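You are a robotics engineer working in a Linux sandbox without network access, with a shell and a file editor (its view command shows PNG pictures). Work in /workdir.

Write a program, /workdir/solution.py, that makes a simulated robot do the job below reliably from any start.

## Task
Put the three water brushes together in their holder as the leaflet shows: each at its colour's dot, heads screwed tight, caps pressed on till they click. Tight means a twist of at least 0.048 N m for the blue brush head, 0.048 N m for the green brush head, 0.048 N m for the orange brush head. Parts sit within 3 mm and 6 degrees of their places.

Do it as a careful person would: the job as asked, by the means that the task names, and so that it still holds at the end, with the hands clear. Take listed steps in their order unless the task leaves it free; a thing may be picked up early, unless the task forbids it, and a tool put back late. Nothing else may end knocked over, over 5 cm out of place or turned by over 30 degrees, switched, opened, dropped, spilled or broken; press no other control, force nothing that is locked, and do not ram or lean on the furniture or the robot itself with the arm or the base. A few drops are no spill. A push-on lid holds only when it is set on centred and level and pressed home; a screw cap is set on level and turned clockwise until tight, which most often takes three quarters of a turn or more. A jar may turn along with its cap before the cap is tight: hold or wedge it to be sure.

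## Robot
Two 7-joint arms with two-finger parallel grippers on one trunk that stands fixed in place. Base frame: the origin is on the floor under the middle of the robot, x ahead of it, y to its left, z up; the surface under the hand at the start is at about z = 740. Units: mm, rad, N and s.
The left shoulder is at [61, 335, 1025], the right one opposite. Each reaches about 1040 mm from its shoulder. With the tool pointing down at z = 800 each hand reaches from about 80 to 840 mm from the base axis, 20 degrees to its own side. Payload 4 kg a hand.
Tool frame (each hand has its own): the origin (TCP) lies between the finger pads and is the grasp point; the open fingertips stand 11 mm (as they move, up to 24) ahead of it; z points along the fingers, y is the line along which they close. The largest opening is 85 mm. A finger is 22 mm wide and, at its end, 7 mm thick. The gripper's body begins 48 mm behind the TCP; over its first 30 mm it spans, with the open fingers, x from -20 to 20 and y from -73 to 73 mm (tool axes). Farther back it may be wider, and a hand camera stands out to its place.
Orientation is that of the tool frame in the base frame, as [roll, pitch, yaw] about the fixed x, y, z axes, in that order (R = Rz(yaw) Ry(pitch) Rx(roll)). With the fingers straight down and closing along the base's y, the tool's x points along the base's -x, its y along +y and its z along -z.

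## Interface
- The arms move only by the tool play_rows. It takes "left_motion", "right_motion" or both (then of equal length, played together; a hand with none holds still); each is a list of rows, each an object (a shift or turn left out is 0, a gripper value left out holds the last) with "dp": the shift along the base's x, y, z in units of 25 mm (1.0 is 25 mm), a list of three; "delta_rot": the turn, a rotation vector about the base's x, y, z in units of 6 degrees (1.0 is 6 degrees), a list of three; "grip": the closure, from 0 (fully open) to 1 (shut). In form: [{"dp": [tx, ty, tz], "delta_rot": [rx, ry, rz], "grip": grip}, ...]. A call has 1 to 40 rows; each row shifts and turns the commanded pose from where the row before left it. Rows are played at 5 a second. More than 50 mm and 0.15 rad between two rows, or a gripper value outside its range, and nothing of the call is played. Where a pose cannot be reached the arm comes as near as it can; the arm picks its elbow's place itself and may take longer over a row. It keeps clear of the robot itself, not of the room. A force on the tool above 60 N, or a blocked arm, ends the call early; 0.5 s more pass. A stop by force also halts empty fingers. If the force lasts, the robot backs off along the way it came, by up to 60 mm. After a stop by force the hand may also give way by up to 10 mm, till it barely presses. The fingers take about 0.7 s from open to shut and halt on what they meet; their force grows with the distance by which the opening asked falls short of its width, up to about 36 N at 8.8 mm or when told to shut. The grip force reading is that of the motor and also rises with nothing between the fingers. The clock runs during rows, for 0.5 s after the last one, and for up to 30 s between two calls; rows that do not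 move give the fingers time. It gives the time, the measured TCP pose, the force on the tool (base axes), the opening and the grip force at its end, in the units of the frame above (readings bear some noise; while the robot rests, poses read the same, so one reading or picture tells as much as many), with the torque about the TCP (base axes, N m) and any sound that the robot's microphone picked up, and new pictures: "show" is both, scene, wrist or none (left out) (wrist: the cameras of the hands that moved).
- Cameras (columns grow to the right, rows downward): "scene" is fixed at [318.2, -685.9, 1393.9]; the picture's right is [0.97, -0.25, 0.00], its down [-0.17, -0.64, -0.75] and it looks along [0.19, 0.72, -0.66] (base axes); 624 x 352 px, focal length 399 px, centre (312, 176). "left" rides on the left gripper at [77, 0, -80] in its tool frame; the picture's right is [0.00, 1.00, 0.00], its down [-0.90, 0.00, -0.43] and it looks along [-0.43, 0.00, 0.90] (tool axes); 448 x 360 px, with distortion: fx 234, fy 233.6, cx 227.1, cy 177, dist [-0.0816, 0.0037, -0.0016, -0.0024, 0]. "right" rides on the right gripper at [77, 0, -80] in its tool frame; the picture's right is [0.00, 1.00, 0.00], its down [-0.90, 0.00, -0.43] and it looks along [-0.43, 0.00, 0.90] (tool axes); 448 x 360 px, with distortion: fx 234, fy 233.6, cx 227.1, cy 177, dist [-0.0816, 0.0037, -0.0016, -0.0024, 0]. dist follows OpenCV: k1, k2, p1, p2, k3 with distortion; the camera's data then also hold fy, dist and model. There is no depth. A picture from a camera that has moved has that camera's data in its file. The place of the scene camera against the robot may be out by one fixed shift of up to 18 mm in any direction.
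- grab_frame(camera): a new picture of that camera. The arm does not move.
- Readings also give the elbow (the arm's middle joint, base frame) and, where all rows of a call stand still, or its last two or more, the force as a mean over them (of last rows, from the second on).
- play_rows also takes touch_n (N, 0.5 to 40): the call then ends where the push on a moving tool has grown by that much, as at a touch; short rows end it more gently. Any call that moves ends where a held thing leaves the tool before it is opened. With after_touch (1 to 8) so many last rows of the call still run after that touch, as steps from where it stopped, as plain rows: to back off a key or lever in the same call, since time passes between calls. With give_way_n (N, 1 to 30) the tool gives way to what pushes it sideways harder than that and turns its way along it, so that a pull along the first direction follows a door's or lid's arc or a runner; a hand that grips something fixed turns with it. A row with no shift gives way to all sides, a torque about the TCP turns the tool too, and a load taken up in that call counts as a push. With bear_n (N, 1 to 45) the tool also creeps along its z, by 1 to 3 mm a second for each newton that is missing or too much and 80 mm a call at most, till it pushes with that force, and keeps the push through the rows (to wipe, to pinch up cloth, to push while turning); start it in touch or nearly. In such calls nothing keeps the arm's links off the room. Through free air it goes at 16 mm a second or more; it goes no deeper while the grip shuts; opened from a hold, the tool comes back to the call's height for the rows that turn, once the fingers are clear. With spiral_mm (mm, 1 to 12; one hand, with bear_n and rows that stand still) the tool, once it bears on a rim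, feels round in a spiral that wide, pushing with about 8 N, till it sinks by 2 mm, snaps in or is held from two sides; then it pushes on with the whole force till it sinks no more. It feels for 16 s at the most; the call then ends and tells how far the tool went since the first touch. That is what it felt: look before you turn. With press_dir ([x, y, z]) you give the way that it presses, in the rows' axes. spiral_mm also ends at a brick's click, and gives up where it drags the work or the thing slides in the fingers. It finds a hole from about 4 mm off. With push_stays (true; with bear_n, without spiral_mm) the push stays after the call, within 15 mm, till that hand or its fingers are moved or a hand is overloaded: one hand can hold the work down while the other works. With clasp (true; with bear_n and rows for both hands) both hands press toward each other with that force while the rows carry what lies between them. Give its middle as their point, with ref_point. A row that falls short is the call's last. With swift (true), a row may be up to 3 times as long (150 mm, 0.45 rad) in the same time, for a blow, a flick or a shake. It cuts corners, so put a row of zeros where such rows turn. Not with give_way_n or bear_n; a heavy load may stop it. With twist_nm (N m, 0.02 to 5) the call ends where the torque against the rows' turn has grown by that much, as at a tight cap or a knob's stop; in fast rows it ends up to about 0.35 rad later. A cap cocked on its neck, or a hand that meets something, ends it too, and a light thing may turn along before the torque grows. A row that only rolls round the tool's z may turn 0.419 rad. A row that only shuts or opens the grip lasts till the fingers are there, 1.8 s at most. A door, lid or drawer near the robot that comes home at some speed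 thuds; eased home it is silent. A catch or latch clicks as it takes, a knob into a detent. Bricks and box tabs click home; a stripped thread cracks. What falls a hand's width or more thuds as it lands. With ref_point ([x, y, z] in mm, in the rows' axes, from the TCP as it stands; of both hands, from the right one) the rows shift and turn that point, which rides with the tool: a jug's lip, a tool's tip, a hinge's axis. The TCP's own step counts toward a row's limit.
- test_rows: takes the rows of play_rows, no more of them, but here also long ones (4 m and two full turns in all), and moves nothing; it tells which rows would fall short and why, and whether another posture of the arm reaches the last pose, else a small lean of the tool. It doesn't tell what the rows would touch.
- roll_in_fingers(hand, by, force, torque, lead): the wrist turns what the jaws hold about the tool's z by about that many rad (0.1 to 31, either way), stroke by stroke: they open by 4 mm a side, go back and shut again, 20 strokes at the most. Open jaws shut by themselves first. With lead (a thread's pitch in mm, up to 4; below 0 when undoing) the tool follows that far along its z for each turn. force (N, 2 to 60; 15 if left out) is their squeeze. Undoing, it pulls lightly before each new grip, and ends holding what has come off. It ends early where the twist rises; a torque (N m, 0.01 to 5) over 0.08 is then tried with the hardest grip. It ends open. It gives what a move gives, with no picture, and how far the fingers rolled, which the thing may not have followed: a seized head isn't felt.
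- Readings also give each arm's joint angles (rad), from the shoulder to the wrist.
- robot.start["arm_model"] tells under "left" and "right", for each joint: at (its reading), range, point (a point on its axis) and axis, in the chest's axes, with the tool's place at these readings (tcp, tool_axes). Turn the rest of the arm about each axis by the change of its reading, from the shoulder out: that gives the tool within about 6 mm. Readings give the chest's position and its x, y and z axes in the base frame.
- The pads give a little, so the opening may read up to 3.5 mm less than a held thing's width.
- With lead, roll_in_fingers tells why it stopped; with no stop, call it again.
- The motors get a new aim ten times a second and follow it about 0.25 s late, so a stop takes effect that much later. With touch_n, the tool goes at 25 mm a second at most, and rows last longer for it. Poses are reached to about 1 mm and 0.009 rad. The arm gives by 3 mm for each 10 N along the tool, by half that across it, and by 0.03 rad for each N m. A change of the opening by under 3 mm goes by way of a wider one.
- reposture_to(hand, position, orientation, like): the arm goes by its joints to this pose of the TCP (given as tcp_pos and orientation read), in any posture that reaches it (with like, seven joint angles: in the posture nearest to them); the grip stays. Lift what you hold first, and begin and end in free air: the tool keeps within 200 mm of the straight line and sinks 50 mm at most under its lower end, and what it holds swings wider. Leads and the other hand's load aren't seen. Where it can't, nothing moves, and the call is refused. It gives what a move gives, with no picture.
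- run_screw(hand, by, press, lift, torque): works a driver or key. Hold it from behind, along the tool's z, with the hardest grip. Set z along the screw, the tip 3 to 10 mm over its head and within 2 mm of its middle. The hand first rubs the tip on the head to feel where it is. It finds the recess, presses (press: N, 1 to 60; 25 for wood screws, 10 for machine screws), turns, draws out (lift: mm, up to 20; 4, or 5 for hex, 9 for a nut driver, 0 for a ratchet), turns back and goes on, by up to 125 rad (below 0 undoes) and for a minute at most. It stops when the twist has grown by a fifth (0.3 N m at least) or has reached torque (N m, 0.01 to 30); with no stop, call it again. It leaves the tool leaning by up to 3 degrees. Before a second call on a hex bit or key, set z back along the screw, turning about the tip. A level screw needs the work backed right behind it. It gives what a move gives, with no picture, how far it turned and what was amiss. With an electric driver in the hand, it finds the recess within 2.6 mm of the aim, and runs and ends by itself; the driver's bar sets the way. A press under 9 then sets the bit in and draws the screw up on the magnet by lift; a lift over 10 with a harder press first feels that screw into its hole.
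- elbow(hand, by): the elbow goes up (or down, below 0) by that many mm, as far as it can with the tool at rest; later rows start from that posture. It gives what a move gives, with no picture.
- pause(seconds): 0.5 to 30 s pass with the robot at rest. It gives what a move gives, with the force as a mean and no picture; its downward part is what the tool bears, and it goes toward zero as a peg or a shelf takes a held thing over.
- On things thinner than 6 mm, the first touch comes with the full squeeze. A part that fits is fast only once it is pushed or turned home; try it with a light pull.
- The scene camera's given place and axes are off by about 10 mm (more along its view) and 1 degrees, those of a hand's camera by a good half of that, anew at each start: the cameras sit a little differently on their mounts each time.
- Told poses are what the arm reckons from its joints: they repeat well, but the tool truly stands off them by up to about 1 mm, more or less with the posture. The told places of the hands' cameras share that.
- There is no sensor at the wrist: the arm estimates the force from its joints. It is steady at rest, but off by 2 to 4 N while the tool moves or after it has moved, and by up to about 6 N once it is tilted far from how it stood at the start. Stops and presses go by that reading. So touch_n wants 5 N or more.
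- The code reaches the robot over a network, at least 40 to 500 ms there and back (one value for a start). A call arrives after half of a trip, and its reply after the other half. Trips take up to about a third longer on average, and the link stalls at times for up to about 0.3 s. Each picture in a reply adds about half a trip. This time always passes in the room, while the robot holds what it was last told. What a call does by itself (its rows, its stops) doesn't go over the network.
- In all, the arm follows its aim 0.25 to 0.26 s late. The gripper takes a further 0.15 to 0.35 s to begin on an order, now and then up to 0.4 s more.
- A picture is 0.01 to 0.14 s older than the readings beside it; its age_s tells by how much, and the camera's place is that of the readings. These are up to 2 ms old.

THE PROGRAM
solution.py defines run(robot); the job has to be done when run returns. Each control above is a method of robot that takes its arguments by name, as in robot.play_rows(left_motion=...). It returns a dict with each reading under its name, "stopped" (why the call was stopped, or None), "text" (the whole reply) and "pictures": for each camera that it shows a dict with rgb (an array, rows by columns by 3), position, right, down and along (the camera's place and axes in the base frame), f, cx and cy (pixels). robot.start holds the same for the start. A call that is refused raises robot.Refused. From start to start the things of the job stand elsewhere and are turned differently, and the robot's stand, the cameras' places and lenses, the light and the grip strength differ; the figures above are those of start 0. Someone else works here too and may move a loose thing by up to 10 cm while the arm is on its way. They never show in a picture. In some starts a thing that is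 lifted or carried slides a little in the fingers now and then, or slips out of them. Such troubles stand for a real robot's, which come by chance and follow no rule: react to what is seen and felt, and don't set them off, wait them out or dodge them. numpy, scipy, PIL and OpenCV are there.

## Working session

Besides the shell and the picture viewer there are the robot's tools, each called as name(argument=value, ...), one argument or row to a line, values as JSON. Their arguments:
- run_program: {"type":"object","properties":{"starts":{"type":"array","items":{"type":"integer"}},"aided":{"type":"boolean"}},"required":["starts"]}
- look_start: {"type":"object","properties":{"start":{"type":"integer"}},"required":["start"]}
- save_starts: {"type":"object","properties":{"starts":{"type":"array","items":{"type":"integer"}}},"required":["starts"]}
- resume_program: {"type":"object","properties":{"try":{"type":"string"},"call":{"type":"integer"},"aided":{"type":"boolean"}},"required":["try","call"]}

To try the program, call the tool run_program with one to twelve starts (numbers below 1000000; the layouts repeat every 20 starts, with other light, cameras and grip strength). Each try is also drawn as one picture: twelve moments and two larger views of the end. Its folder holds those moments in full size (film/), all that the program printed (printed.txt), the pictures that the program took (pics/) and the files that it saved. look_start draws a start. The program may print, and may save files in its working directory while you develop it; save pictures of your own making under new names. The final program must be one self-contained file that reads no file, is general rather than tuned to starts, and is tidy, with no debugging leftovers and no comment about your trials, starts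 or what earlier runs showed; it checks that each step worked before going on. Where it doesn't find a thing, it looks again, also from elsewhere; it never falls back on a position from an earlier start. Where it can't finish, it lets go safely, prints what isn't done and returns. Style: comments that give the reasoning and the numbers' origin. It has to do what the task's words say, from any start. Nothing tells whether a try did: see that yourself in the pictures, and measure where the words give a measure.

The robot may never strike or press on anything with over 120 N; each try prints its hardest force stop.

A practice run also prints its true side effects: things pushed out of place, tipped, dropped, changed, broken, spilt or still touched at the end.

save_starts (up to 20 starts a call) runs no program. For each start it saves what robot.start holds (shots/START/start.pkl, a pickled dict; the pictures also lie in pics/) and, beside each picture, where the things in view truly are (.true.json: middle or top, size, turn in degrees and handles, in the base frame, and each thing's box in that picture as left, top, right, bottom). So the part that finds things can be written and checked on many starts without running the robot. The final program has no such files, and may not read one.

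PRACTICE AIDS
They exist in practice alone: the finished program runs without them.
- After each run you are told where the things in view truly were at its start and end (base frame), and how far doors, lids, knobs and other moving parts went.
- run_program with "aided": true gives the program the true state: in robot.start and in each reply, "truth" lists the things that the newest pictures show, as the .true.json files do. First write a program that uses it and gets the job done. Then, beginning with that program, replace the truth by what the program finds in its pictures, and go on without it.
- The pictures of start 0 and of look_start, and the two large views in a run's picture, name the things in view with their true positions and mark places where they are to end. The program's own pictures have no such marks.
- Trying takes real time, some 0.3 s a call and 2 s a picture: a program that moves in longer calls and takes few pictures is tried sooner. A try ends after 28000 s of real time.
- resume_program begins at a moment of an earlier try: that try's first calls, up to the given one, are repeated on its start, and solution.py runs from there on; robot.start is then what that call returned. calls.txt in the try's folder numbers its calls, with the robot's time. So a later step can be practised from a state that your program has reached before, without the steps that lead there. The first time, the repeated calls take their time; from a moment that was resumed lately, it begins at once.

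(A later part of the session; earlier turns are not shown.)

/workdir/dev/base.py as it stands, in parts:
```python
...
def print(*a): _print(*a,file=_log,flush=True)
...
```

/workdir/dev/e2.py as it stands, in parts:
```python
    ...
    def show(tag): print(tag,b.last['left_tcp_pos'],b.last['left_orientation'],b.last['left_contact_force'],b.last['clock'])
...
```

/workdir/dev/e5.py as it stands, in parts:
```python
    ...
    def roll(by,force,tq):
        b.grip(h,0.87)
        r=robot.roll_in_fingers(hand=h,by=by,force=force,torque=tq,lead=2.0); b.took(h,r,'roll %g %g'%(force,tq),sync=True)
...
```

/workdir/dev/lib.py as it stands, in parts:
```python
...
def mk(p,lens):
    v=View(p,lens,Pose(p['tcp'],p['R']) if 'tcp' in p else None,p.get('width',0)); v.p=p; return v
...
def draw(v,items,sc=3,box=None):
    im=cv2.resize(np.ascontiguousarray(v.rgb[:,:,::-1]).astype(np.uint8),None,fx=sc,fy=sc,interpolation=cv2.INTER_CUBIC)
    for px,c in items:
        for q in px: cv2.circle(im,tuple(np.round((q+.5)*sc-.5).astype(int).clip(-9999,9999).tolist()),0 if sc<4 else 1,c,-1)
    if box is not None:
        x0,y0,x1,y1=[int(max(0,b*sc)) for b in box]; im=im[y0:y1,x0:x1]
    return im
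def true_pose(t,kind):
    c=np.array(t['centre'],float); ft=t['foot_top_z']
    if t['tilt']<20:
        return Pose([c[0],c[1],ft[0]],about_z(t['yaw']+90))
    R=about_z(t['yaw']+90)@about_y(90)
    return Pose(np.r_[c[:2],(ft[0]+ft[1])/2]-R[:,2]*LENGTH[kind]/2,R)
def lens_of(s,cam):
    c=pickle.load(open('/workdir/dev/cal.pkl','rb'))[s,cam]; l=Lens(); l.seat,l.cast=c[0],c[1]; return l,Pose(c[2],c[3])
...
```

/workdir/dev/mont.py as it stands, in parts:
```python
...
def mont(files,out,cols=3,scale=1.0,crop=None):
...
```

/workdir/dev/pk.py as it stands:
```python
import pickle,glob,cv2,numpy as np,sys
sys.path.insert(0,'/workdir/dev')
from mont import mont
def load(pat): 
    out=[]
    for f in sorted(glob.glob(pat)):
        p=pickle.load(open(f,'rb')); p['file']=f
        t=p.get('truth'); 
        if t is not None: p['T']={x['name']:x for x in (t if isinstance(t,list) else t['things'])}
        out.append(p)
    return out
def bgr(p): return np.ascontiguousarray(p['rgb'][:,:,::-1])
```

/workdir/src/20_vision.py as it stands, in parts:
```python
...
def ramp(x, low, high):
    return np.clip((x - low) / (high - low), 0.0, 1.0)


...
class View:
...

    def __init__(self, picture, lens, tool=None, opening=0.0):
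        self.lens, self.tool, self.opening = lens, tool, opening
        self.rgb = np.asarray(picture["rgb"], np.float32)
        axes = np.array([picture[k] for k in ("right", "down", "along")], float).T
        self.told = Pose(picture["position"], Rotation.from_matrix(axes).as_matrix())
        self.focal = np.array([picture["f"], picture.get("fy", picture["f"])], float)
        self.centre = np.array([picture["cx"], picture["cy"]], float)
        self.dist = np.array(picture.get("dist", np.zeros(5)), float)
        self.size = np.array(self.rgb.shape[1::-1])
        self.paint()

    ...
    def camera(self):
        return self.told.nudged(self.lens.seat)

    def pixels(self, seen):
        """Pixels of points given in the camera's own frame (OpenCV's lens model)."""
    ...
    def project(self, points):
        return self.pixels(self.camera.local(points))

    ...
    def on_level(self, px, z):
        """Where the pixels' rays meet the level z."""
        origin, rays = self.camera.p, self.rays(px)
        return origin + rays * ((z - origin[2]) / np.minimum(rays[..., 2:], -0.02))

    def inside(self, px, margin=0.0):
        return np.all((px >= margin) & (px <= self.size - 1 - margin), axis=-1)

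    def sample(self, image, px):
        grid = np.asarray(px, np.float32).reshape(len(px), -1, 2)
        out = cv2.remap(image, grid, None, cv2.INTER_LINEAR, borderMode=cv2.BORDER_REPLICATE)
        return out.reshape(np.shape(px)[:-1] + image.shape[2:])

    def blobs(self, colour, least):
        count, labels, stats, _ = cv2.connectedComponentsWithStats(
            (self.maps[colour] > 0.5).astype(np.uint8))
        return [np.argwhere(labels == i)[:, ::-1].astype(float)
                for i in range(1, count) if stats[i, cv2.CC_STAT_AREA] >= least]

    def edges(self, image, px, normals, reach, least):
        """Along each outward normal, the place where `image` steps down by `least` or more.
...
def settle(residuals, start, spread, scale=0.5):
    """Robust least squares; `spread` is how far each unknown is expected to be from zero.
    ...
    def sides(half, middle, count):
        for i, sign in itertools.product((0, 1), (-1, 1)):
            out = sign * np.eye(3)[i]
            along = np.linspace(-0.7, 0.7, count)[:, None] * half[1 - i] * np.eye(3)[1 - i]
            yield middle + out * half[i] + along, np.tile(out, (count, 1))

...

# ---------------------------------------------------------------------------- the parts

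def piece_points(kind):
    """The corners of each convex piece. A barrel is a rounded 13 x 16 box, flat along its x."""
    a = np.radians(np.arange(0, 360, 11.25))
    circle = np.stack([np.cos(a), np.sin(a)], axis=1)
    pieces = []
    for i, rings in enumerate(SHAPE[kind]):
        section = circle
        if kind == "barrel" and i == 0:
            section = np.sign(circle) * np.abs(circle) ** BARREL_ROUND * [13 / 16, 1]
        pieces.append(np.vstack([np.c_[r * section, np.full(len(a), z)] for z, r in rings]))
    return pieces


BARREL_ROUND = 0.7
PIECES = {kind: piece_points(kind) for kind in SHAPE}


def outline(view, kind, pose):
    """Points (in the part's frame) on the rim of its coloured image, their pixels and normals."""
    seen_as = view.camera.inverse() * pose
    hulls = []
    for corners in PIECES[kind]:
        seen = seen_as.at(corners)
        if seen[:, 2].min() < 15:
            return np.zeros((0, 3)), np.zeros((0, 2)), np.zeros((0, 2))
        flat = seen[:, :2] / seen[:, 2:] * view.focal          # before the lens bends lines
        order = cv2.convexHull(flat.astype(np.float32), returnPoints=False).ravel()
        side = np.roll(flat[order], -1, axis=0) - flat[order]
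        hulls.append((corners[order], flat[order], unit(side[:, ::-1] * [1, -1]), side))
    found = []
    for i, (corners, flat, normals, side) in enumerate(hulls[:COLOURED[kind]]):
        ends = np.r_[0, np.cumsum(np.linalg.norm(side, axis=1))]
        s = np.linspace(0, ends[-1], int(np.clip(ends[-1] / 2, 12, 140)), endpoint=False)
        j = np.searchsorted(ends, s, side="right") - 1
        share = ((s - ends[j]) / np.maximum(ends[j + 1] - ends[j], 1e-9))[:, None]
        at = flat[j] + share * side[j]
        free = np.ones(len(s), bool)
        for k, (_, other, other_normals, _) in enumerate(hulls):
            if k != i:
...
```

View /tmp/a.png

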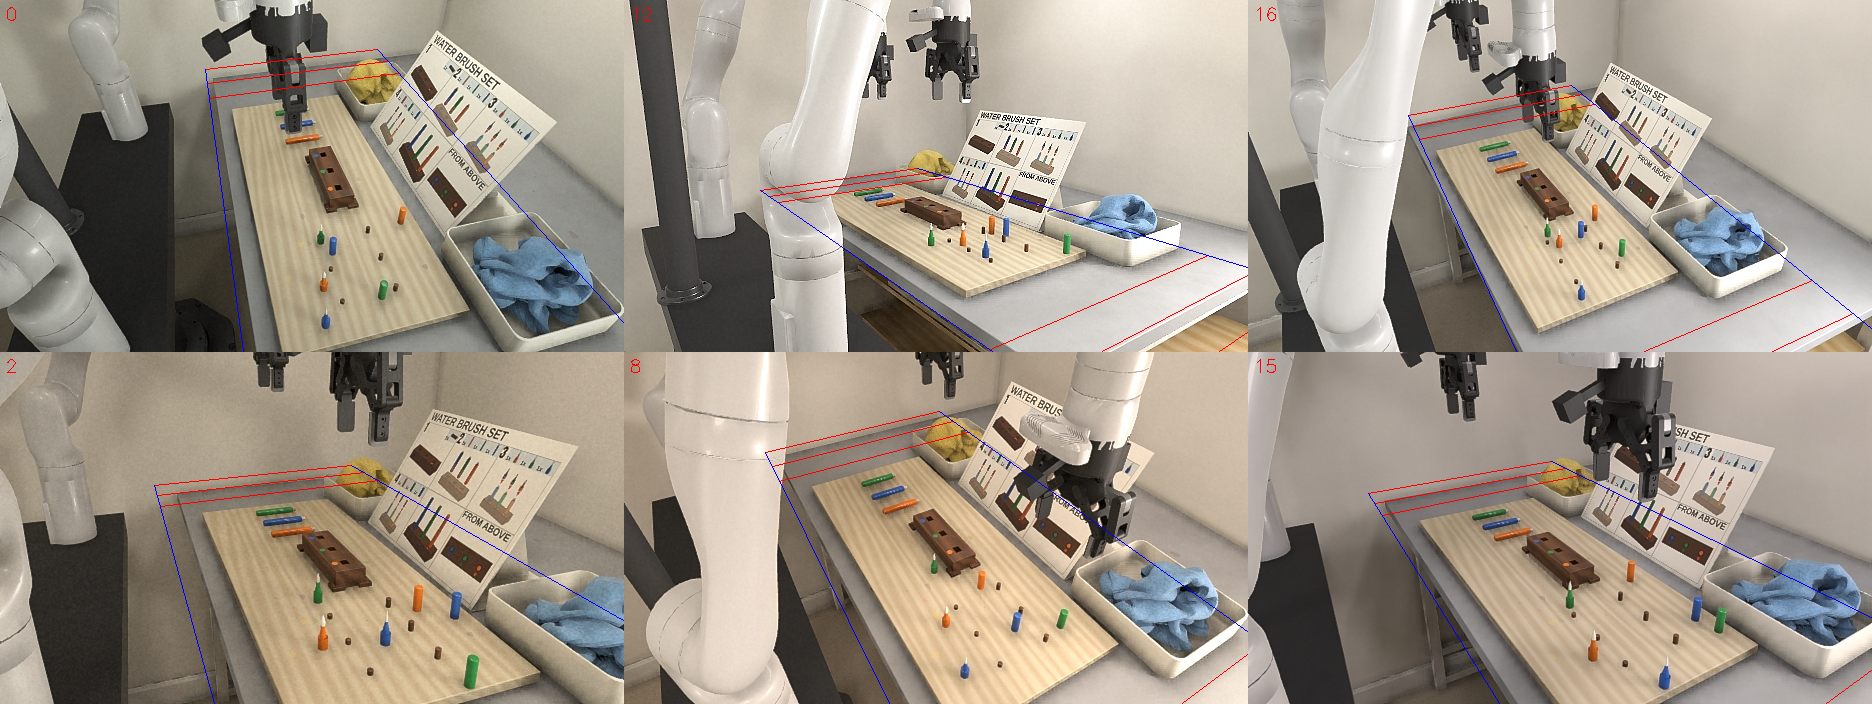

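```bash
cd /workdir && cat > src/10_head.py <<'E'
"""Put three water brushes together in their holder, in the leaflet's order: barrels, heads, caps.

Each hand first finds how its camera truly sits, by looking at the holder from several sides.
Parts are then found by fitting their outlines to the pictures, looked at again just before each
grip and each placing, and set home by touch. Whenever a check fails, the part is put down or
looked for anew and the step is planned afresh from what the cameras show.

Units are mm, degrees (unless named otherwise), N and s, in the robot's base frame.
"""
import itertools

import cv2
import numpy as np
from scipy.optimize import least_squares
from scipy.spatial.transform import Rotation

HANDS = ("left", "right")
KINDS = ("barrel", "head", "cap")
COLOURS = ("orange", "green", "blue")
UP = np.array([0.0, 0.0, 1.0])

# The set's measures, as pictures of it give them. The holder's frame has its origin in the
# middle of its top, y along the row of holes and the dots on the -x side.
TABLE_Z = 740.0          # from the robot's description; only a first guess
BOARD_THICK = 18.0
HOLDER_HIGH = 34.0
HOLDER_HALF = (28.0, 90.0)
SLOTS = (-60.0, 0.0, 60.0)
HOLE_HALF = (7.1, 8.6)
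HOLE_DEEP = 26.0
DOT_X, DOT_R = -18.0, 5.5
BOARD_X, BOARD_Y = (-190.0, 140.0), (-380.0, 380.0)
PEGS = [(x, y) for x in (-70.0, 30.0) for y in (-170.0, -240.0, -310.0)]
BRACKETS = [(x * i, y * j) for x, y in ((33.0, 80.0), (33.0, 95.0), (18.0, 95.0))
            for i in (-1, 1) for j in (-1, 1)]
PEG_HIGH = 16.0          # the brackets that hold the holder's corners are as high

# Each part as convex pieces, each piece as rings of (height over the foot, radius). The last
# piece of a barrel (its neck) and of a head (its bristles) is white, not coloured.
SHAPE = {
    "barrel": [[(0, 6.5), (2, 8), (88, 8), (90, 7)], [(90, 4.4), (99, 4.4)]],
    "head": [[(0, 7.5), (18, 7.5)], [(18, 5.2), (24, 5.2), (36, 2.6)], [(36, 2.6), (42, 2.6), (52, 0.3)]],
    "cap": [[(0, 7), (41, 7), (42, 6)]],
}
COLOURED = {"barrel": 1, "head": 2, "cap": 1}            # how many of the pieces are coloured
MIDDLE = {"barrel": 45.0, "head": 14.0, "cap": 21.0}     # of the coloured pieces, over the foot
LENGTH = {"barrel": 99.0, "head": 52.0, "cap": 42.0}
WIDTH = {"barrel": 16.0, "head": 15.0, "cap": 14.0}
LYING_AXIS = {"barrel": 6.5, "head": 7.5, "cap": 7.0}    # height of the axis when it lies
# A finished part's foot over the holder's top: each sits on the shoulder of the one below.
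SEAT = {"barrel": -HOLE_DEEP, "head": -HOLE_DEEP + 90.0, "cap": -HOLE_DEEP + 90.0 + 18.0}


class Trouble(Exception):
    """A step did not come out as planned, so the job has to look again."""


def unit(v):
    return v / np.maximum(np.linalg.norm(v, axis=-1, keepdims=True), 1e-9)


def turn(rotvec):
    return Rotation.from_rotvec(rotvec).as_matrix()


def about_y(deg):
    c, s = np.cos(np.radians(deg)), np.sin(np.radians(deg))
    return np.array([[c, 0.0, s], [0.0, 1.0, 0.0], [-s, 0.0, c]])


def about_z(deg):
    c, s = np.cos(np.radians(deg)), np.sin(np.radians(deg))
    return np.array([[c, -s, 0.0], [s, c, 0.0], [0.0, 0.0, 1.0]])


def heading(v):
    return float(np.degrees(np.arctan2(v[1], v[0])))


def wrap(deg):
    return (deg + 180.0) % 360.0 - 180.0


def angle_between(a, b):
    return float(np.degrees(np.arccos(np.clip(unit(a) @ unit(b), -1.0, 1.0))))


class Pose:
    """A frame: origin p and axes R (as columns). For a part, p is its foot and z its axis."""

    def __init__(self, p, R=None):
        self.p = np.array(p, float)
        self.R = np.eye(3) if R is None else np.array(R, float)

    @property
    def axis(self):
        return self.R[:, 2]

    @property
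    def lean(self):
        return angle_between(self.axis, UP)

    def at(self, local):
        return np.asarray(local, float) @ self.R.T + self.p

    def along(self, heights):
        """Points on the z axis."""
        return self.p + np.multiply.outer(np.asarray(heights, float), self.axis)

    def local(self, points):
        return (np.asarray(points, float) - self.p) @ self.R

    def __mul__(self, other):
        return Pose(self.at(other.p), self.R @ other.R)

    def inverse(self):
        return Pose(-self.R.T @ self.p, self.R.T)

    def shifted(self, by):
        return Pose(self.p + by, self.R)

    def raised(self, by):
        return self.shifted(by * UP)

    def nudged(self, step, pivot=(0.0, 0.0, 0.0)):
        """Shifted by step[:3] and turned by step[3:] (rad) about a pivot, all in its own axes."""
        rot = turn(step[3:])
        return self * Pose(step[:3] + pivot - rot @ pivot, rot)


# ---------------------------------------------------------------------------- the gripper

DOWN = np.diag([-1.0, 1.0, -1.0])
FULL_OPENING = 85.0
FINGERTIP = 24.0         # ahead of the TCP, with the fingers nearly shut
PAD_HALF = 11.0


def tool_pose(p, yaw, tilt=0.0):
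    """The fingers always close level. A tilt above 0 lifts the camera's side of the hand."""
    return Pose(p, about_z(yaw) @ about_y(tilt) @ DOWN)


def yaw_and_tilt(tool):
    yaw = heading(tool.R[:, 1]) - 90.0
    x, _, z = about_z(-yaw) @ tool.axis
    return yaw, float(np.degrees(np.arctan2(-x, -z)))


def gripper_boxes(opening):
    """The hand as boxes (low and high corner) in the tool's frame; the first eight are fingers.

    The tips draw back on an arc as they open, to 11 mm at the full opening.
    """
    half, tip = opening / 2, FINGERTIP - (opening - 12.0) ** 2 / 410.0
    finger = ((PAD_HALF, 8, tip - 16, tip), (14, 17, -14, tip - 16), (20, 28, -32, -14),
              (20, min(41, 73 - half), -48, -32))
    boxes = [np.sort([(-x, side * half, back), (x, side * (half + thick), front)], axis=0)
             for x, thick, back, front in finger for side in (-1, 1)]
    return np.array(boxes + [((-20, -73, -78), (20, 73, -48)),          # knuckles and palm
                             ((-45, -45, -350), (45, 45, -78)),         # body and wrist
                             ((40, -17, -130), (103, 17, -70)),         # camera on its stalk
                             ((30, -47, -178), (80, 47, -140)),         # housing above it
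                             ((-60, -18, -130), (-40, 18, -80))], float)  # plug opposite


def box_corners(boxes):
    pick = np.array(list(itertools.product((0, 1), repeat=3)))
    return boxes[:, pick, np.arange(3)]
E
python3 - <<'E'
s=open('/workdir/src/20_vision.py').read()
a=s.index('# ---------------------------------------------------------------------------- the parts')
s=s[:a]+'''# ---------------------------------------------------------------------------- the parts

def piece_points(kind):
    """The corners of each convex piece. A barrel is 13 x 16 in section, flat along its x."""
    a = np.radians(np.arange(0, 360, 11.25))
    circle = np.stack([np.cos(a), np.sin(a)], axis=1)
    flattened = np.sign(circle) * np.abs(circle) ** 0.8 * [13 / 16, 1]
    return [np.vstack([np.c_[r * (flattened if (kind, i) == ("barrel", 0) else circle), np.full(len(a), z)]
                       for z, r in rings]) for i, rings in enumerate(SHAPE[kind])]


PIECES = {kind: piece_points(kind) for kind in KINDS}


class Part:
    def __init__(self, kind, colour):
        self.kind, self.colour, self.name = kind, colour, f"{colour} {kind}"
        self.pose = None         # None while its place is not known
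        self.last_seen = None
        self.done = False

    def lose(self):
        if self.pose is not None:
            self.last_seen = self.pose.p
        self.pose, self.done = None, False


def outline(view, kind, pose):
    """Points (in the part's frame) on the rim of its coloured image, their pixels and normals."""
    seen_as = view.camera.inverse() * pose
    hulls = []
    for corners in PIECES[kind]:
        seen = seen_as.at(corners)
        if seen[:, 2].min() < 15:
            return np.zeros((0, 3)), np.zeros((0, 2)), np.zeros((0, 2))
        flat = seen[:, :2] / seen[:, 2:] * view.focal          # before the lens bends lines
        order = cv2.convexHull(flat.astype(np.float32), returnPoints=False).ravel()
        side = np.roll(flat[order], -1, axis=0) - flat[order]
        hulls.append((corners[order], flat[order], unit(side[:, ::-1] * [1, -1]), side))
    found = []
    for i, (corners, flat, normals, side) in enumerate(hulls[:COLOURED[kind]]):
        ends = np.r_[0, np.cumsum(np.linalg.norm(side, axis=1))]
        s = np.linspace(0, ends[-1], int(np.clip(ends[-1] / 2, 12, 200)), endpoint=False)
        j = np.searchsorted(ends, s, side="right") - 1
        share = ((s - ends[j]) / np.maximum(ends[j + 1] - ends[j], 1e-9))[:, None]
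        at = flat[j] + share * side[j]
        free = np.ones(len(s), bool)
        for k, (_, other, other_normals, _) in enumerate(hulls):
            if k != i:
                free &= ((at[:, None] - other) * other_normals).sum(-1).max(axis=1) > 1.0
        points = corners[j] + share * (np.roll(corners, -1, axis=0)[j] - corners[j])
        found.append((points[free], normals[j][free]))
    points, normals = (np.vstack(column) for column in zip(*found))
    return points, view.pixels(seen_as.at(points)), normals


class Sight:
    """What one picture can tell about one part, leaving out where other things hide it."""

    def __init__(self, scene, view, part):
        self.scene, self.view, self.part = scene, view, part
        self.map = view.maps[part.colour]
        self.hidden = np.zeros(self.map.shape, np.uint8)
        shapes = list(view.tool.at(box_corners(gripper_boxes(view.opening)[:8])))
        shapes += [other.pose.at(corners) for other in scene.parts
                   if other is not part and other.pose is not None for corners in PIECES[other.kind]]
        for corners in shapes:
            seen = view.camera.local(corners)
            if seen[:, 2].min() > 15:
                cv2.fillConvexPoly(self.hidden, cv2.convexHull(np.int32(view.pixels(seen).round())), 1)
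        self.hidden = cv2.dilate(self.hidden, np.ones((3, 3), np.uint8))

    def shows(self, points):
        seen = self.view.camera.local(points)
        px = self.view.pixels(seen)
        free = self.view.inside(px, 3) & (seen[:, 2] > 15)
        column, row = np.int32(px[free].round()).T
        free[free] = self.hidden[row, column] == 0
        return free & ~self.scene.behind_wood(self.view.camera.p, points)

    def rim(self, pose):
        points, px, normals = outline(self.view, self.part.kind, pose)
        keep = self.shows(pose.at(points))
        return points[keep], px[keep], normals[keep]

    def colour_at(self, px):
        return np.minimum(1.0, 1.4 * self.view.sample(self.map, px))

    def has(self, pose):
        """Whether the part's colour is where `pose` puts it; None if that place does not show."""
        points = pose.along(np.linspace(0.4, 1.6, 7) * MIDDLE[self.part.kind])
        points = points[self.shows(points)]
        if len(points) < 5:
            return None
        return bool(self.colour_at(self.view.project(points)).mean() > 0.3)

    def foot_offset(self, pose):
        """How far (px) the part's foot shows beyond where `pose` puts it; None if it doesn't."""
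        _, px, normals = self.rim(pose)
        foot, further = self.view.project(pose.along([0.0, -5.0]))
        at_foot = normals @ unit(further - foot) > 0.8
        if at_foot.sum() < 3:
            return None
        px, normals = px[at_foot], normals[at_foot]
        edge, good = self.view.edges(self.map, px, normals, 5, 0.25)
        return float(np.median(((edge - px) * normals).sum(1)[good])) if good.mean() > 0.5 else None


def match(sights, pose, slack=0.0):
    """The share of the outline that has the part's colour just inside and not just outside.

    Ten points that count for nothing keep a glimpse from scoring as well as a full view.
    """
    total, count = 0.0, 10
    for sight in sights:
        _, px, normals = sight.rim(pose)
        if len(px):
            inner = np.maximum(*(sight.colour_at(px - (d + slack) * normals) for d in (1.0, 2.0)))
            total += (inner - sight.view.sample(sight.map, px + (2.0 + slack) * normals)).clip(0).sum()
            count += len(px)
    return total / count


def fit_part(sights, pose, spread, reaches=(7, 3, 2)):
    """Refine a part's pose on its outline; `spread` is per shift and turn in its own frame.

    Blur and shading make a part look a little fatter or thinner, which is fitted along.
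    """
    pivot = np.array([0, 0, MIDDLE[sights[0].part.kind]])
    x = np.zeros(7)
    for reach in reaches:
        evidence = []
        for sight in sights:
            points, px, normals = sight.rim(pose.nudged(x[:6], pivot))
            if len(points):
                edge, good = sight.view.edges(sight.map, px, normals, reach, 0.3)
                evidence.append((sight.view, points[good], normals[good], edge[good]))
        if sum(len(e[1]) for e in evidence) < 8:
            break

        def miss(x):
            moved = pose.nudged(x[:6], pivot)
            return np.concatenate([((view.project(moved.at(points)) - edge) * normals).sum(1) + x[6]
                                   for view, points, normals, edge in evidence])
        x = settle(miss, x, np.r_[spread, 0.3], scale=reach / 4)
    return pose.nudged(x[:6], pivot)


def end_for_end(kind, pose):
    return pose * Pose([0, 0, 2 * MIDDLE[kind]], np.diag([1.0, -1.0, -1.0]))


def neck_sign(sights, pose):
    """Above 0 if the barrel's white neck is at the end where `pose` has it.

    White is bluer and brighter than the wood or the table beside it.
    """
    votes = 0.0
    for sight, sign in itertools.product(sights, (1, -1)):
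        end = pose if sign > 0 else end_for_end("barrel", pose)
        neck = end.along([94.0, 96.0])
        aside = 9.0 * unit(np.cross(end.axis, neck[0] - sight.view.camera.p))
        points = np.vstack([neck, neck + aside, neck - aside])
        if sight.shows(points).all():
            view, px = sight.view, sight.view.project(points)
            white = 3 * view.sample(view.blue - view.red, px) + view.sample(view.light, px)
            white -= 3 * np.abs(view.sample(view.blue, px)).clip(0.2)
            votes += sign * np.clip(white[:2].mean() - white[2:].mean(), 0.0, 0.5)
    return votes


def mouth_sign(sights, pose):
    """Above 0 if the cap's open end is at the foot of `pose`; 0 if neither end shows.

    The mouth is over three times as dark as the cap's side; the closed end is not.
    """
    darkness = {}
    for sight, sign in itertools.product(sights, (1, -1)):
        end = pose if sign > 0 else end_for_end("cap", pose)
        points, view = end.along([0.0, 14.0, 21.0, 28.0]), sight.view
        if angle_between(-end.axis, view.camera.p - end.p) < 68 and sight.shows(points).all():
            light = view.sample(view.light, view.project(points))
            darkness.setdefault(sign, []).append(np.median(light[1:]) - light[0])
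    return sum(sign * (np.median(values) - 1.0) for sign, values in darkness.items())
'''
s=s.replace('''    def __init__(self, picture, lens, tool=None, opening=0.0):''','''    def __init__(self, picture, lens, tool, opening):''')
open('/workdir/src/20_vision.py','w').write(s)
E
cat > src/25_scene.py <<'E'


# ---------------------------------------------------------------------------- the scene

SURE = 0.7      # outline match that tells a part; a head taken for a cap gets about half
# How far a fit may shift (mm) and turn (rad) a part, in the part's own axes.
STANDING_SPREAD = (6.0, 6.0, 0.05, 0.001, 0.001, 1e-4)
LYING_SPREAD = (0.05, 6.0, 6.0, 0.2, 0.001, 1e-4)
FREE_SPREAD = (10.0, 10.0, 10.0, 0.4, 0.4, 1e-4)


def lying(middle, yaw, kind):
    """A lying part whose coloured middle is at `middle`; its x points down."""
    axes = about_z(yaw) @ about_y(90)
    return Pose(middle - MIDDLE[kind] * axes[:, 2], axes)


def beads(kind, pose):
    """A part as a row of balls, each as (x, y, z, radius)."""
    heights = np.linspace(4.0, LENGTH[kind] - 4.0, int(LENGTH[kind] / 8))
    rings = np.vstack(SHAPE[kind])
    return np.c_[pose.along(heights), np.interp(heights, rings[:, 0], rings[:, 1]) + 0.5]


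def rim_points(xs, ys, z):
    x, y = (np.arange(low, high + 1, 6.0) for low, high in (xs, ys))
    return ([(a, b, z, 0.0) for a in x for b in ys] + [(a, b, z, 0.0) for a in xs for b in y])


# Edges and small things that a box of the hand could meet between its corners. The edges count
# from 4 mm down, because fingertips may pass close over them.
FIXED_BEADS = np.array(
    rim_points(BOARD_X, BOARD_Y, -HOLDER_HIGH - 4.0)
    + rim_points(*((-half, half) for half in HOLDER_HALF), -4.0)
    + [(x, y, z - HOLDER_HIGH, 5.0) for x, y in PEGS + BRACKETS for z in (4.0, PEG_HIGH - 4.0)])


class Scene:
    """Where the holder and the parts are believed to be, and what the hands must keep clear of."""

    def __init__(self):
        self.holder = self.slot = None
        self.parts = [Part(kind, colour) for kind in KINDS for colour in COLOURS]

    def part(self, kind, colour):
        return self.parts[KINDS.index(kind) * len(COLOURS) + COLOURS.index(colour)]

    def seat(self, kind, colour):
        return self.holder * Pose([0.0, self.slot[colour], SEAT[kind]])

    def filled(self):
        return [colour for colour in COLOURS if self.part("barrel", colour).done]

    def move_holder(self, pose):
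        """Take a new pose for the holder, level; what is mounted goes with it."""
        pose = Pose(pose.p, about_z(heading(pose.R[:, 0])))
        for part in self.parts:
            if part.done:
                part.pose = pose * self.holder.inverse() * part.pose
        self.holder = pose

    def level(self, points):
        """The height of the table, the board or the holder under each point."""
        x, y, _ = np.moveaxis(self.holder.local(points), -1, 0)
        board = (x > BOARD_X[0]) & (x < BOARD_X[1]) & (y > BOARD_Y[0]) & (y < BOARD_Y[1])
        holder = (np.abs(x) < HOLDER_HALF[0]) & (np.abs(y) < HOLDER_HALF[1])
        return self.holder.p[2] - HOLDER_HIGH * ~holder - BOARD_THICK * ~board

    def ground(self, points):
        """The same, with a slope over what stands behind the board and a wall at the table's end.

        The baskets begin 10 mm behind the board, with rims a little above the holder's top; the
        leaflet leans back from 60 mm behind it, up to 215 mm above the holder's top.
        """
        x, y, _ = np.moveaxis(self.holder.local(points), -1, 0)
        back = x - BOARD_X[1]
        slope = np.maximum(13.0 + 0.6 * (back - 10.0), -52.0 + 2.2 * (back - 50.0)).clip(max=225.0)
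        over = np.where(y > 600.0, 1000.0, np.where(back > 10.0, slope, -1000.0))
        return np.maximum(self.level(points), self.holder.p[2] + over)

    def behind_wood(self, eye, points):
        """Which points the holder or the board hides from the eye."""
        start, ray = self.holder.local(eye), (points - eye) @ self.holder.R + 1e-9
        hidden = np.zeros(len(points), bool)
        for low, high in (((-HOLDER_HALF[0], -HOLDER_HALF[1], -60), (*HOLDER_HALF, 0.0)),
                          ((BOARD_X[0], BOARD_Y[0], -60), (BOARD_X[1], BOARD_Y[1], -HOLDER_HIGH))):
            near, far = np.sort([(low - start) / ray, (high - start) / ray], axis=0)
            enters = near.max(axis=1)
            # Up to 3 mm of wood in the way is put down to error, so that feet still show.
            hidden |= (enters < far.min(axis=1)) & ((1 - enters) * np.linalg.norm(ray, axis=1) > 3.0)
        return hidden

    def obstacles(self, skip):
        fixed = np.c_[self.holder.at(FIXED_BEADS[:, :3]), FIXED_BEADS[:, 3]]
        return np.vstack([fixed] + [beads(part.kind, part.pose) for part in self.parts
                                    if part is not skip and part.pose is not None])

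    def hand_gaps(self, tools, opening, skip=None):
        """The hand's least gap to things, and its least height over the ground, at these poses."""
        boxes, balls = gripper_boxes(opening), self.obstacles(skip)
        corners = box_corners(boxes).reshape(-1, 3)
        gap = height = 100.0
        for tool in tools:
            points = tool.at(corners)
            height = min(height, (points[:, 2] - self.ground(points)).min())
            near = balls[np.all((balls[:, :3] > points.min(0) - 40) & (balls[:, :3] < points.max(0) + 40), 1)]
            if len(near):
                local = tool.local(near[:, :3])[:, None]
                outside = np.maximum(boxes[:, 0] - local, local - boxes[:, 1]).clip(0)
                gap = min(gap, (np.linalg.norm(outside, axis=2).min(axis=1) - near[:, 3]).min())
        return gap, height

    def part_gaps(self, part, poses):
        """The same for a part at these poses."""
        own = np.vstack([beads(part.kind, pose) for pose in poses])
        balls = self.obstacles(part)
        gaps = np.linalg.norm(own[:, None, :3] - balls[:, :3], axis=2) - own[:, 3:] - balls[:, 3]
        return gaps.min(), (own[:, 2] - own[:, 3] - self.ground(own[:, :3])).min()

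    def rested(self, kind, pose):
        """The pose set down exactly, if it nearly stands or lies on a level; else as it is."""
        middle = pose.along(MIDDLE[kind])
        if pose.lean < 4 and abs(pose.p[2] - self.level(pose.p)) < 3:
            return Pose([*pose.p[:2], self.level(pose.p)], about_z(heading(pose.R[:, 0])))
        height = self.level(middle) + LYING_AXIS[kind]
        if abs(pose.lean - 90) < 4 and abs(middle[2] - height) < 3:
            return lying(np.r_[middle[:2], height], heading(pose.axis), kind)
        return pose

    def refit(self, part, sights, pose):
        """The pose fitted with its height and lean kept, which one picture is enough for."""
        pose = self.rested(part.kind, pose)
        return fit_part(sights, pose, STANDING_SPREAD if pose.lean < 45 else LYING_SPREAD)

    def guesses(self, part, sights):
        """Poses, standing or lying on each level, that would make a blob of the part's colour."""
        kind, top = part.kind, self.holder.p[2]
        for sight in sights:
            view = sight.view
            for blob in view.blobs(part.colour, 30):
                blob = blob[sight.hidden[np.int32(blob[:, 1]), np.int32(blob[:, 0])] == 0]
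                if len(blob) < 30:
                    continue
                for level in (top - HOLDER_HIGH - BOARD_THICK, top - HOLDER_HIGH, top):
                    foot = view.on_level(blob[::2], level + MIDDLE[kind]).mean(axis=0) - MIDDLE[kind] * UP
                    spots = view.on_level(blob[::2], level + LYING_AXIS[kind])
                    middle = spots.mean(axis=0)
                    yaw = heading(np.linalg.eigh(np.cov(spots[:, :2].T))[1][:, 1])
                    if self.may_rest(foot, level):
                        yield Pose(foot, self.holder.R)
                    if self.may_rest(middle, level):
                        yield lying(middle, yaw, kind)
                        if kind == "head":
                            yield lying(middle, yaw + 180, kind)
        for colour in COLOURS if kind == "barrel" else [part.colour]:
            yield self.seat(kind, colour)

    def may_rest(self, point, level):
        """Whether that level is at hand there, on the part of the table that is not built over."""
        x, y, _ = self.holder.local(point)
        around = point + 4.0 * np.array([(1, 1, 0), (1, -1, 0), (-1, 1, 0), (-1, -1, 0)])
        return -230 < x < 205 and abs(y) < 650 and np.any(np.abs(self.level(around) - level) < 1)

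    def search(self, part, views):
        """Look for a part anywhere in the pictures; gives its best pose and how well it matches."""
        sights = [Sight(self, view, part) for view in views]
        ranked = sorted(self.guesses(part, sights), key=lambda pose: -match(sights, pose, slack=1.0))
        fits, tried = [], []
        for guess in ranked:
            if len(tried) < 4 and not any(
                    np.linalg.norm(guess.p - t.p) < 5 and angle_between(guess.axis, t.axis) < 15 for t in tried):
                tried.append(guess)
                fits.append(self.refit(part, sights, guess))
        pose = max(fits, key=lambda fit: match(sights, fit))
        if match(sights, pose) < SURE + 0.1 and len(views) > 1:     # it may lean on something
            free = max((fit_part(sights, fit, FREE_SPREAD, (12, 7, 3, 2)) for fit in fits[:3]),
                       key=lambda fit: match(sights, fit))
            if match(sights, free) > match(sights, pose) + 0.1 and free.p[2] > self.level(free.p) - 4:
                pose = free
        if pose.lean > 45 and {"barrel": neck_sign, "cap": mouth_sign}.get(part.kind, lambda *_: 0)(sights, pose) < 0:
            pose = end_for_end(part.kind, pose)
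        return pose, match(sights, pose)
E
sed -i 's/v=View(p,lens,Pose(p\[.tcp.\],p\[.R.\]) if .tcp. in p else None,p.get(.width.,0))/v=View(p,lens,Pose(p["tcp"],p["R"]) if "tcp" in p else None,p.get("width",0))/' dev/lib.py
cat > dev/t3.py <<'E'
exec(open('/workdir/dev/lib.py').read())
for s in (13,14,1,5,7,10,15,17):
    sc=Scene(); vs=[]
    for cam in('left','right'):
        lens,H=lens_of(s,cam); vs+=[mk(p,lens) for p in load(f'runs/008_start{s}/p*sur_{cam}.pkl')]
    sc.holder=H; sc.slot=dict(zip(COLOURS,SLOTS)); T={}
    for v in vs: T.update(v.p['T'])
    t0=time.time(); out=[]
    for part in sc.parts:
        pose,m=sc.search(part,vs)
        t=T.get(f'{part.colour} brush {part.kind}')
        if m>SURE: part.pose=pose
        if t is None: out.append(f'{part.name} unseen {m:.2f}'); continue
        P=true_pose(t,part.kind); e=np.linalg.norm(pose.p-P.p)
        out.append(f'{m:.2f}/{e:.1f}'+('' if e<4 and m>SURE else f' !!{part.name} lean {pose.lean:.0f}'))
    print(s,*out,round(time.time()-t0,1))
E
python3 dev/t3.py
```

```text
13 0.96/1.3 0.96/1.2 0.96/1.3 0.80/1.7 0.72/303.2 !!green head lean 90 0.73/1.3 0.91/2.4 0.58/272.0 !!green cap lean 15 0.75/2.2 9.0
14 0.96/1.3 0.96/1.1 0.97/1.3 0.77/193.7 !!orange head lean 0 0.71/0.9 0.88/1.9 0.79/2.0 0.72/1.4 0.76/1.1 6.3
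1 0.96/2.7 0.96/2.4 0.96/2.6 0.72/161.6 !!orange head lean 0 0.72/212.7 !!green head lean 0 0.70/1.3 !!blue head lean 0 0.41/159.7 !!orange cap lean 0 0.66/210.9 !!green cap lean 0 0.64/1.3 !!blue cap lean 0 7.5
5 0.96/0.5 0.96/0.7 0.96/0.7 0.70/202.4 !!orange head lean 0 0.73/1.0 0.76/0.8 0.46/199.7 !!orange cap lean 0 0.82/0.5 0.70/0.9 !!blue cap lean 0 8.4
7 0.92/1.8 0.96/1.7 0.96/1.7 0.70/210.8 !!orange head lean 0 0.61/2.0 !!green head lean 0 0.56/2.1 !!blue head lean 0 0.81/2.2 0.62/2.1 !!green cap lean 0 0.58/2.1 !!blue cap lean 0 7.7
10 0.93/1.5 0.96/0.9 0.96/1.3 0.73/212.1 !!orange head lean 0 0.69/0.8 !!green head lean 0 0.53/153.9 !!blue head lean 0 0.81/0.9 0.72/0.4 0.76/0.7 7.5
15 0.96/1.3 0.96/1.2 0.96/1.1 0.78/241.3 !!orange head lean 0 0.80/2.0 0.74/1.5 0.79/1.7 0.87/3.0 0.83/2.1 7.5
17 0.95/2.5 0.96/1.2 0.96/1.8 0.72/165.2 !!orange head lean 0 0.65/1.8 !!green head lean 0 0.72/2.1 0.52/1.9 !!orange cap lean 0 0.64/2.0 !!green cap lean 0 0.66/2.3 !!blue cap lean 0 8.4
```

```bash
cd /workdir && cat > /tmp/q.py <<'E'
exec(open('/workdir/dev/lib.py').read())
ims=[]
for s in (7,1):
    sc=Scene(); lens,H=lens_of(s,'right'); vs=[mk(p,lens) for p in load(f'runs/008_start{s}/p*sur_right.pkl')]
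    sc.holder=H; sc.slot=dict(zip(COLOURS,SLOTS)); T={}
    for v in vs: T.update(v.p['T'])
    for part in sc.parts[3:]:
        P=true_pose(T[f'{part.colour} brush {part.kind}'],part.kind)
        S=[Sight(sc,v,part) for v in vs]; Q=sc.refit(part,S,P); o=[]
        for x in S:
            if len(x.rim(Q)[0])<8: o.append('-'); continue
            q=sc.refit(part,[x],Q); o.append(f'{match([x],Q):.2f}>{match([x],q):.2f}({len(x.rim(Q)[0])},{np.linalg.norm(q.p-Q.p):.1f})')
            if s==7 and part.colour!='orange':
                px=x.rim(Q)[1]; box=np.r_[px.min(0)-6,px.max(0)+6]
                a=draw(x.view,[(px,(255,0,255))],6,box); keep=x.view.rgb; x.view.rgb=np.dstack([x.map*255,x.map*255,x.hidden*120+x.map*130]); b=draw(x.view,[(px,(255,0,255))],6,box); x.view.rgb=keep
                ims.append(np.vstack([a,b]))
        print(s,part.name,round(match(S,Q),2),*o)
mont(ims,'/tmp/a.png',9,0.9)
E
python3 /tmp/q.py
```

```text
7 orange head 0.66 0.49>0.48(23,0.5) - 0.63>0.63(17,0.3)
7 green head 0.56 0.56>0.56(22,0.0) - -
7 blue head 0.54 0.43>0.42(20,0.3) - 0.42>0.44(8,0.5)
7 orange cap 0.81 0.74>0.74(30,0.2) 0.62>0.62(33,0.1) 0.70>0.72(42,0.6)
7 green cap 0.62 0.46>0.46(29,0.1) 0.61>0.62(28,0.2) 0.48>0.52(30,0.9)
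7 blue cap 0.6 0.51>0.49(31,0.4) 0.42>0.41(30,0.4) 0.59>0.61(39,0.5)
1 orange head 0.6 0.60>0.60(23,0.0) - -
1 green head 0.64 0.64>0.64(18,0.0) - -
1 blue head 0.7 0.39>0.46(20,0.6) 0.61>0.61(16,0.9) 0.64>0.63(29,0.7)
1 orange cap 0.85 0.67>0.72(32,0.5) 0.68>0.67(29,0.3) 0.81>0.80(43,0.5)
1 green cap 0.83 0.66>0.67(37,0.3) 0.75>0.76(47,0.8) 0.71>0.71(25,0.5)
1 blue cap 0.64 0.41>0.44(32,0.7) 0.60>0.62(28,0.1) 0.60>0.60(35,0.3)
```

View /tmp/a.png

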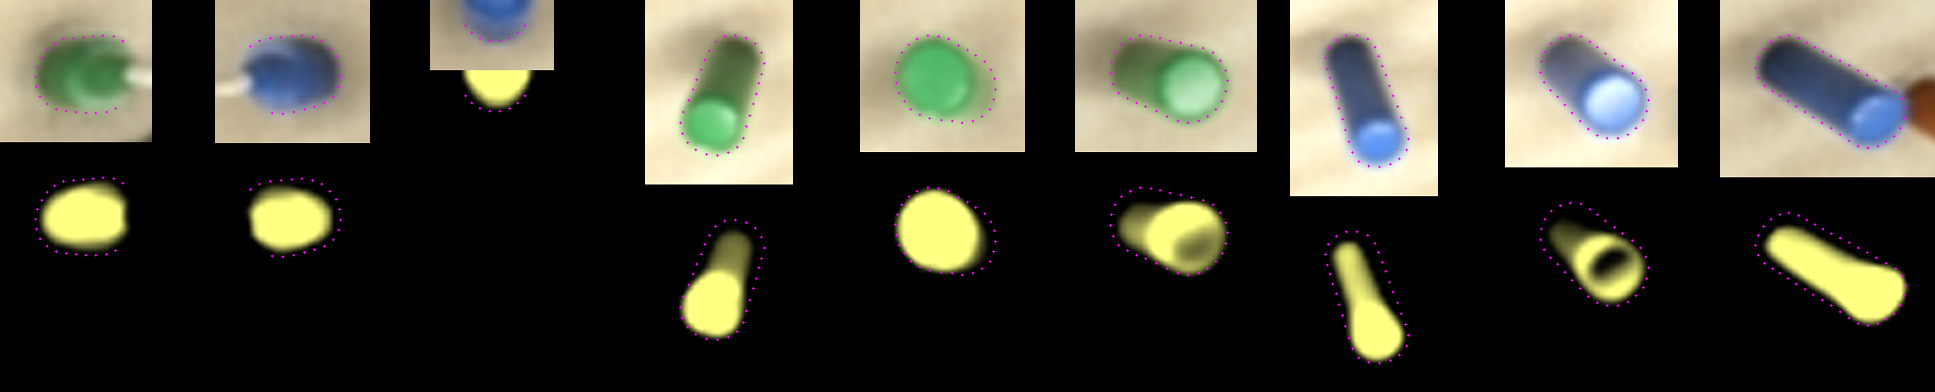

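```bash
cd /workdir && cat > dev/t4.py <<'E'
exec(open('/workdir/dev/lib.py').read())
def index(v,c): return {'blue':v.blue-v.red,'green':-1.2*v.red-0.3*v.blue,'orange':0.7*(v.red-v.blue)}[c]
def variants(x,Q):
    _,px,n=x.rim(Q); v=x.view; I=index(v,x.part.colour); o=[]
    if len(px)<3: return [0]*4
    M=lambda d: v.sample(x.map,px+d*n); J=lambda d: v.sample(I,px+d*n)
    o.append((np.minimum(1,1.4*np.maximum(M(-1),M(-2)))-M(2)).clip(0).mean())
    o.append((ramp(np.maximum(J(-1),J(-2))-J(2.5),0.05,0.25)*(1-M(2))).mean())
    o.append((ramp(J(-1.5)-J(2.5),0.05,0.2)*(1-M(1.5))).mean())
    o.append((ramp(J(-1)-J(2),0.03,0.15)*(1-M(1.5))).mean())
    return o
rows=[]
for s in (13,14,1,5,7,10,15,17):
    sc=Scene(); lens,H=lens_of(s,'right'); sc.holder=H; sc.slot=dict(zip(COLOURS,SLOTS))
    ps=[p for p in load(f'runs/008_start{s}/p*.pkl') if p['cam']=='right' and p['name'] in('sur_right','hover','cal_right')]
    for p in ps[::2]:
        v=mk(p,lens)
        for part in sc.parts[3:]:
            t=p['T'].get(f'{part.colour} brush {part.kind}')
            if t is None or t['tilt']>5: continue
            P=true_pose(t,part.kind); x=Sight(sc,v,part)
            if len(x.rim(P)[0])<0.85*len(outline(v,part.kind,P)[0]) or len(x.rim(P)[0])<10: continue
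            Q=sc.refit(part,[x],P); oth=sc.part('cap' if part.kind=='head' else 'head',part.colour); y=Sight(sc,v,oth)
            W=sc.refit(oth,[y],Pose(v.on_level(v.project(P.along(MIDDLE[part.kind])),P.p[2]+MIDDLE[oth.kind])-MIDDLE[oth.kind]*UP))
            d=v.camera.p-P.along(20)
            rows.append([angle_between(d,UP),np.linalg.norm(d),part.kind=='head']+variants(x,Q)+variants(y,W)+[np.linalg.norm((Q.p-P.p)[:2]-(H.p[:2]-np.round(H.p[:2]/5)*5))])
R=np.array(rows,float)
for a0,a1 in((0,20),(20,32),(32,45),(45,90)):
  for d0,d1 in((0,230),(230,600)):
    m=(R[:,0]>=a0)&(R[:,0]<a1)&(R[:,1]>=d0)&(R[:,1]<d1)
    if m.sum()<3: continue
    print(a0,d0,m.sum(),'err',np.percentile(R[m,-1],[50,95]),*[f'| t {np.percentile(R[m,3+i],5):.2f} {np.median(R[m,3+i]):.2f} w {np.median(R[m,7+i]):.2f} {np.percentile(R[m,7+i],95):.2f} bad {(R[m,7+i]>=R[m,3+i]).sum()}' for i in range(4)])
E
python3 dev/t4.py
```

```text
0 0 7 err [1.05 2.84] | t 0.54 0.60 w 0.57 0.84 bad 3 | t 0.82 0.98 w 0.66 0.89 bad 0 | t 0.77 1.00 w 0.63 0.87 bad 0 | t 0.77 1.00 w 0.60 0.86 bad 0
0 230 30 err [0.8  1.84] | t 0.59 0.81 w 0.54 0.97 bad 2 | t 0.84 1.00 w 0.62 0.99 bad 2 | t 0.87 1.00 w 0.62 0.98 bad 1 | t 0.91 1.00 w 0.62 0.98 bad 1
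20 0 32 err [0.36 0.95] | t 0.51 0.69 w 0.42 0.72 bad 0 | t 0.91 1.00 w 0.88 0.99 bad 2 | t 0.90 1.00 w 0.84 0.98 bad 1 | t 0.90 1.00 w 0.83 0.98 bad 1
20 230 23 err [1.01 1.73] | t 0.58 0.86 w 0.58 0.83 bad 1 | t 0.99 1.00 w 0.92 1.00 bad 4 | t 0.99 1.00 w 0.90 1.00 bad 3 | t 0.99 1.00 w 0.90 1.00 bad 2
32 0 9 err [0.64 1.02] | t 0.87 0.94 w 0.60 0.78 bad 0 | t 0.97 1.00 w 0.75 0.87 bad 0 | t 0.96 1.00 w 0.75 0.85 bad 0 | t 0.96 1.00 w 0.76 0.85 bad 0
32 230 52 err [0.89 2.71] | t 0.74 0.97 w 0.62 0.92 bad 0 | t 0.97 1.00 w 0.85 0.97 bad 1 | t 0.94 1.00 w 0.84 0.94 bad 2 | t 0.94 1.00 w 0.84 0.94 bad 2
45 230 44 err [1.8  4.21] | t 0.68 0.95 w 0.72 0.92 bad 4 | t 0.79 1.00 w 0.82 0.95 bad 3 | t 0.79 1.00 w 0.73 0.91 bad 3 | t 0.79 1.00 w 0.73 0.91 bad 3
```

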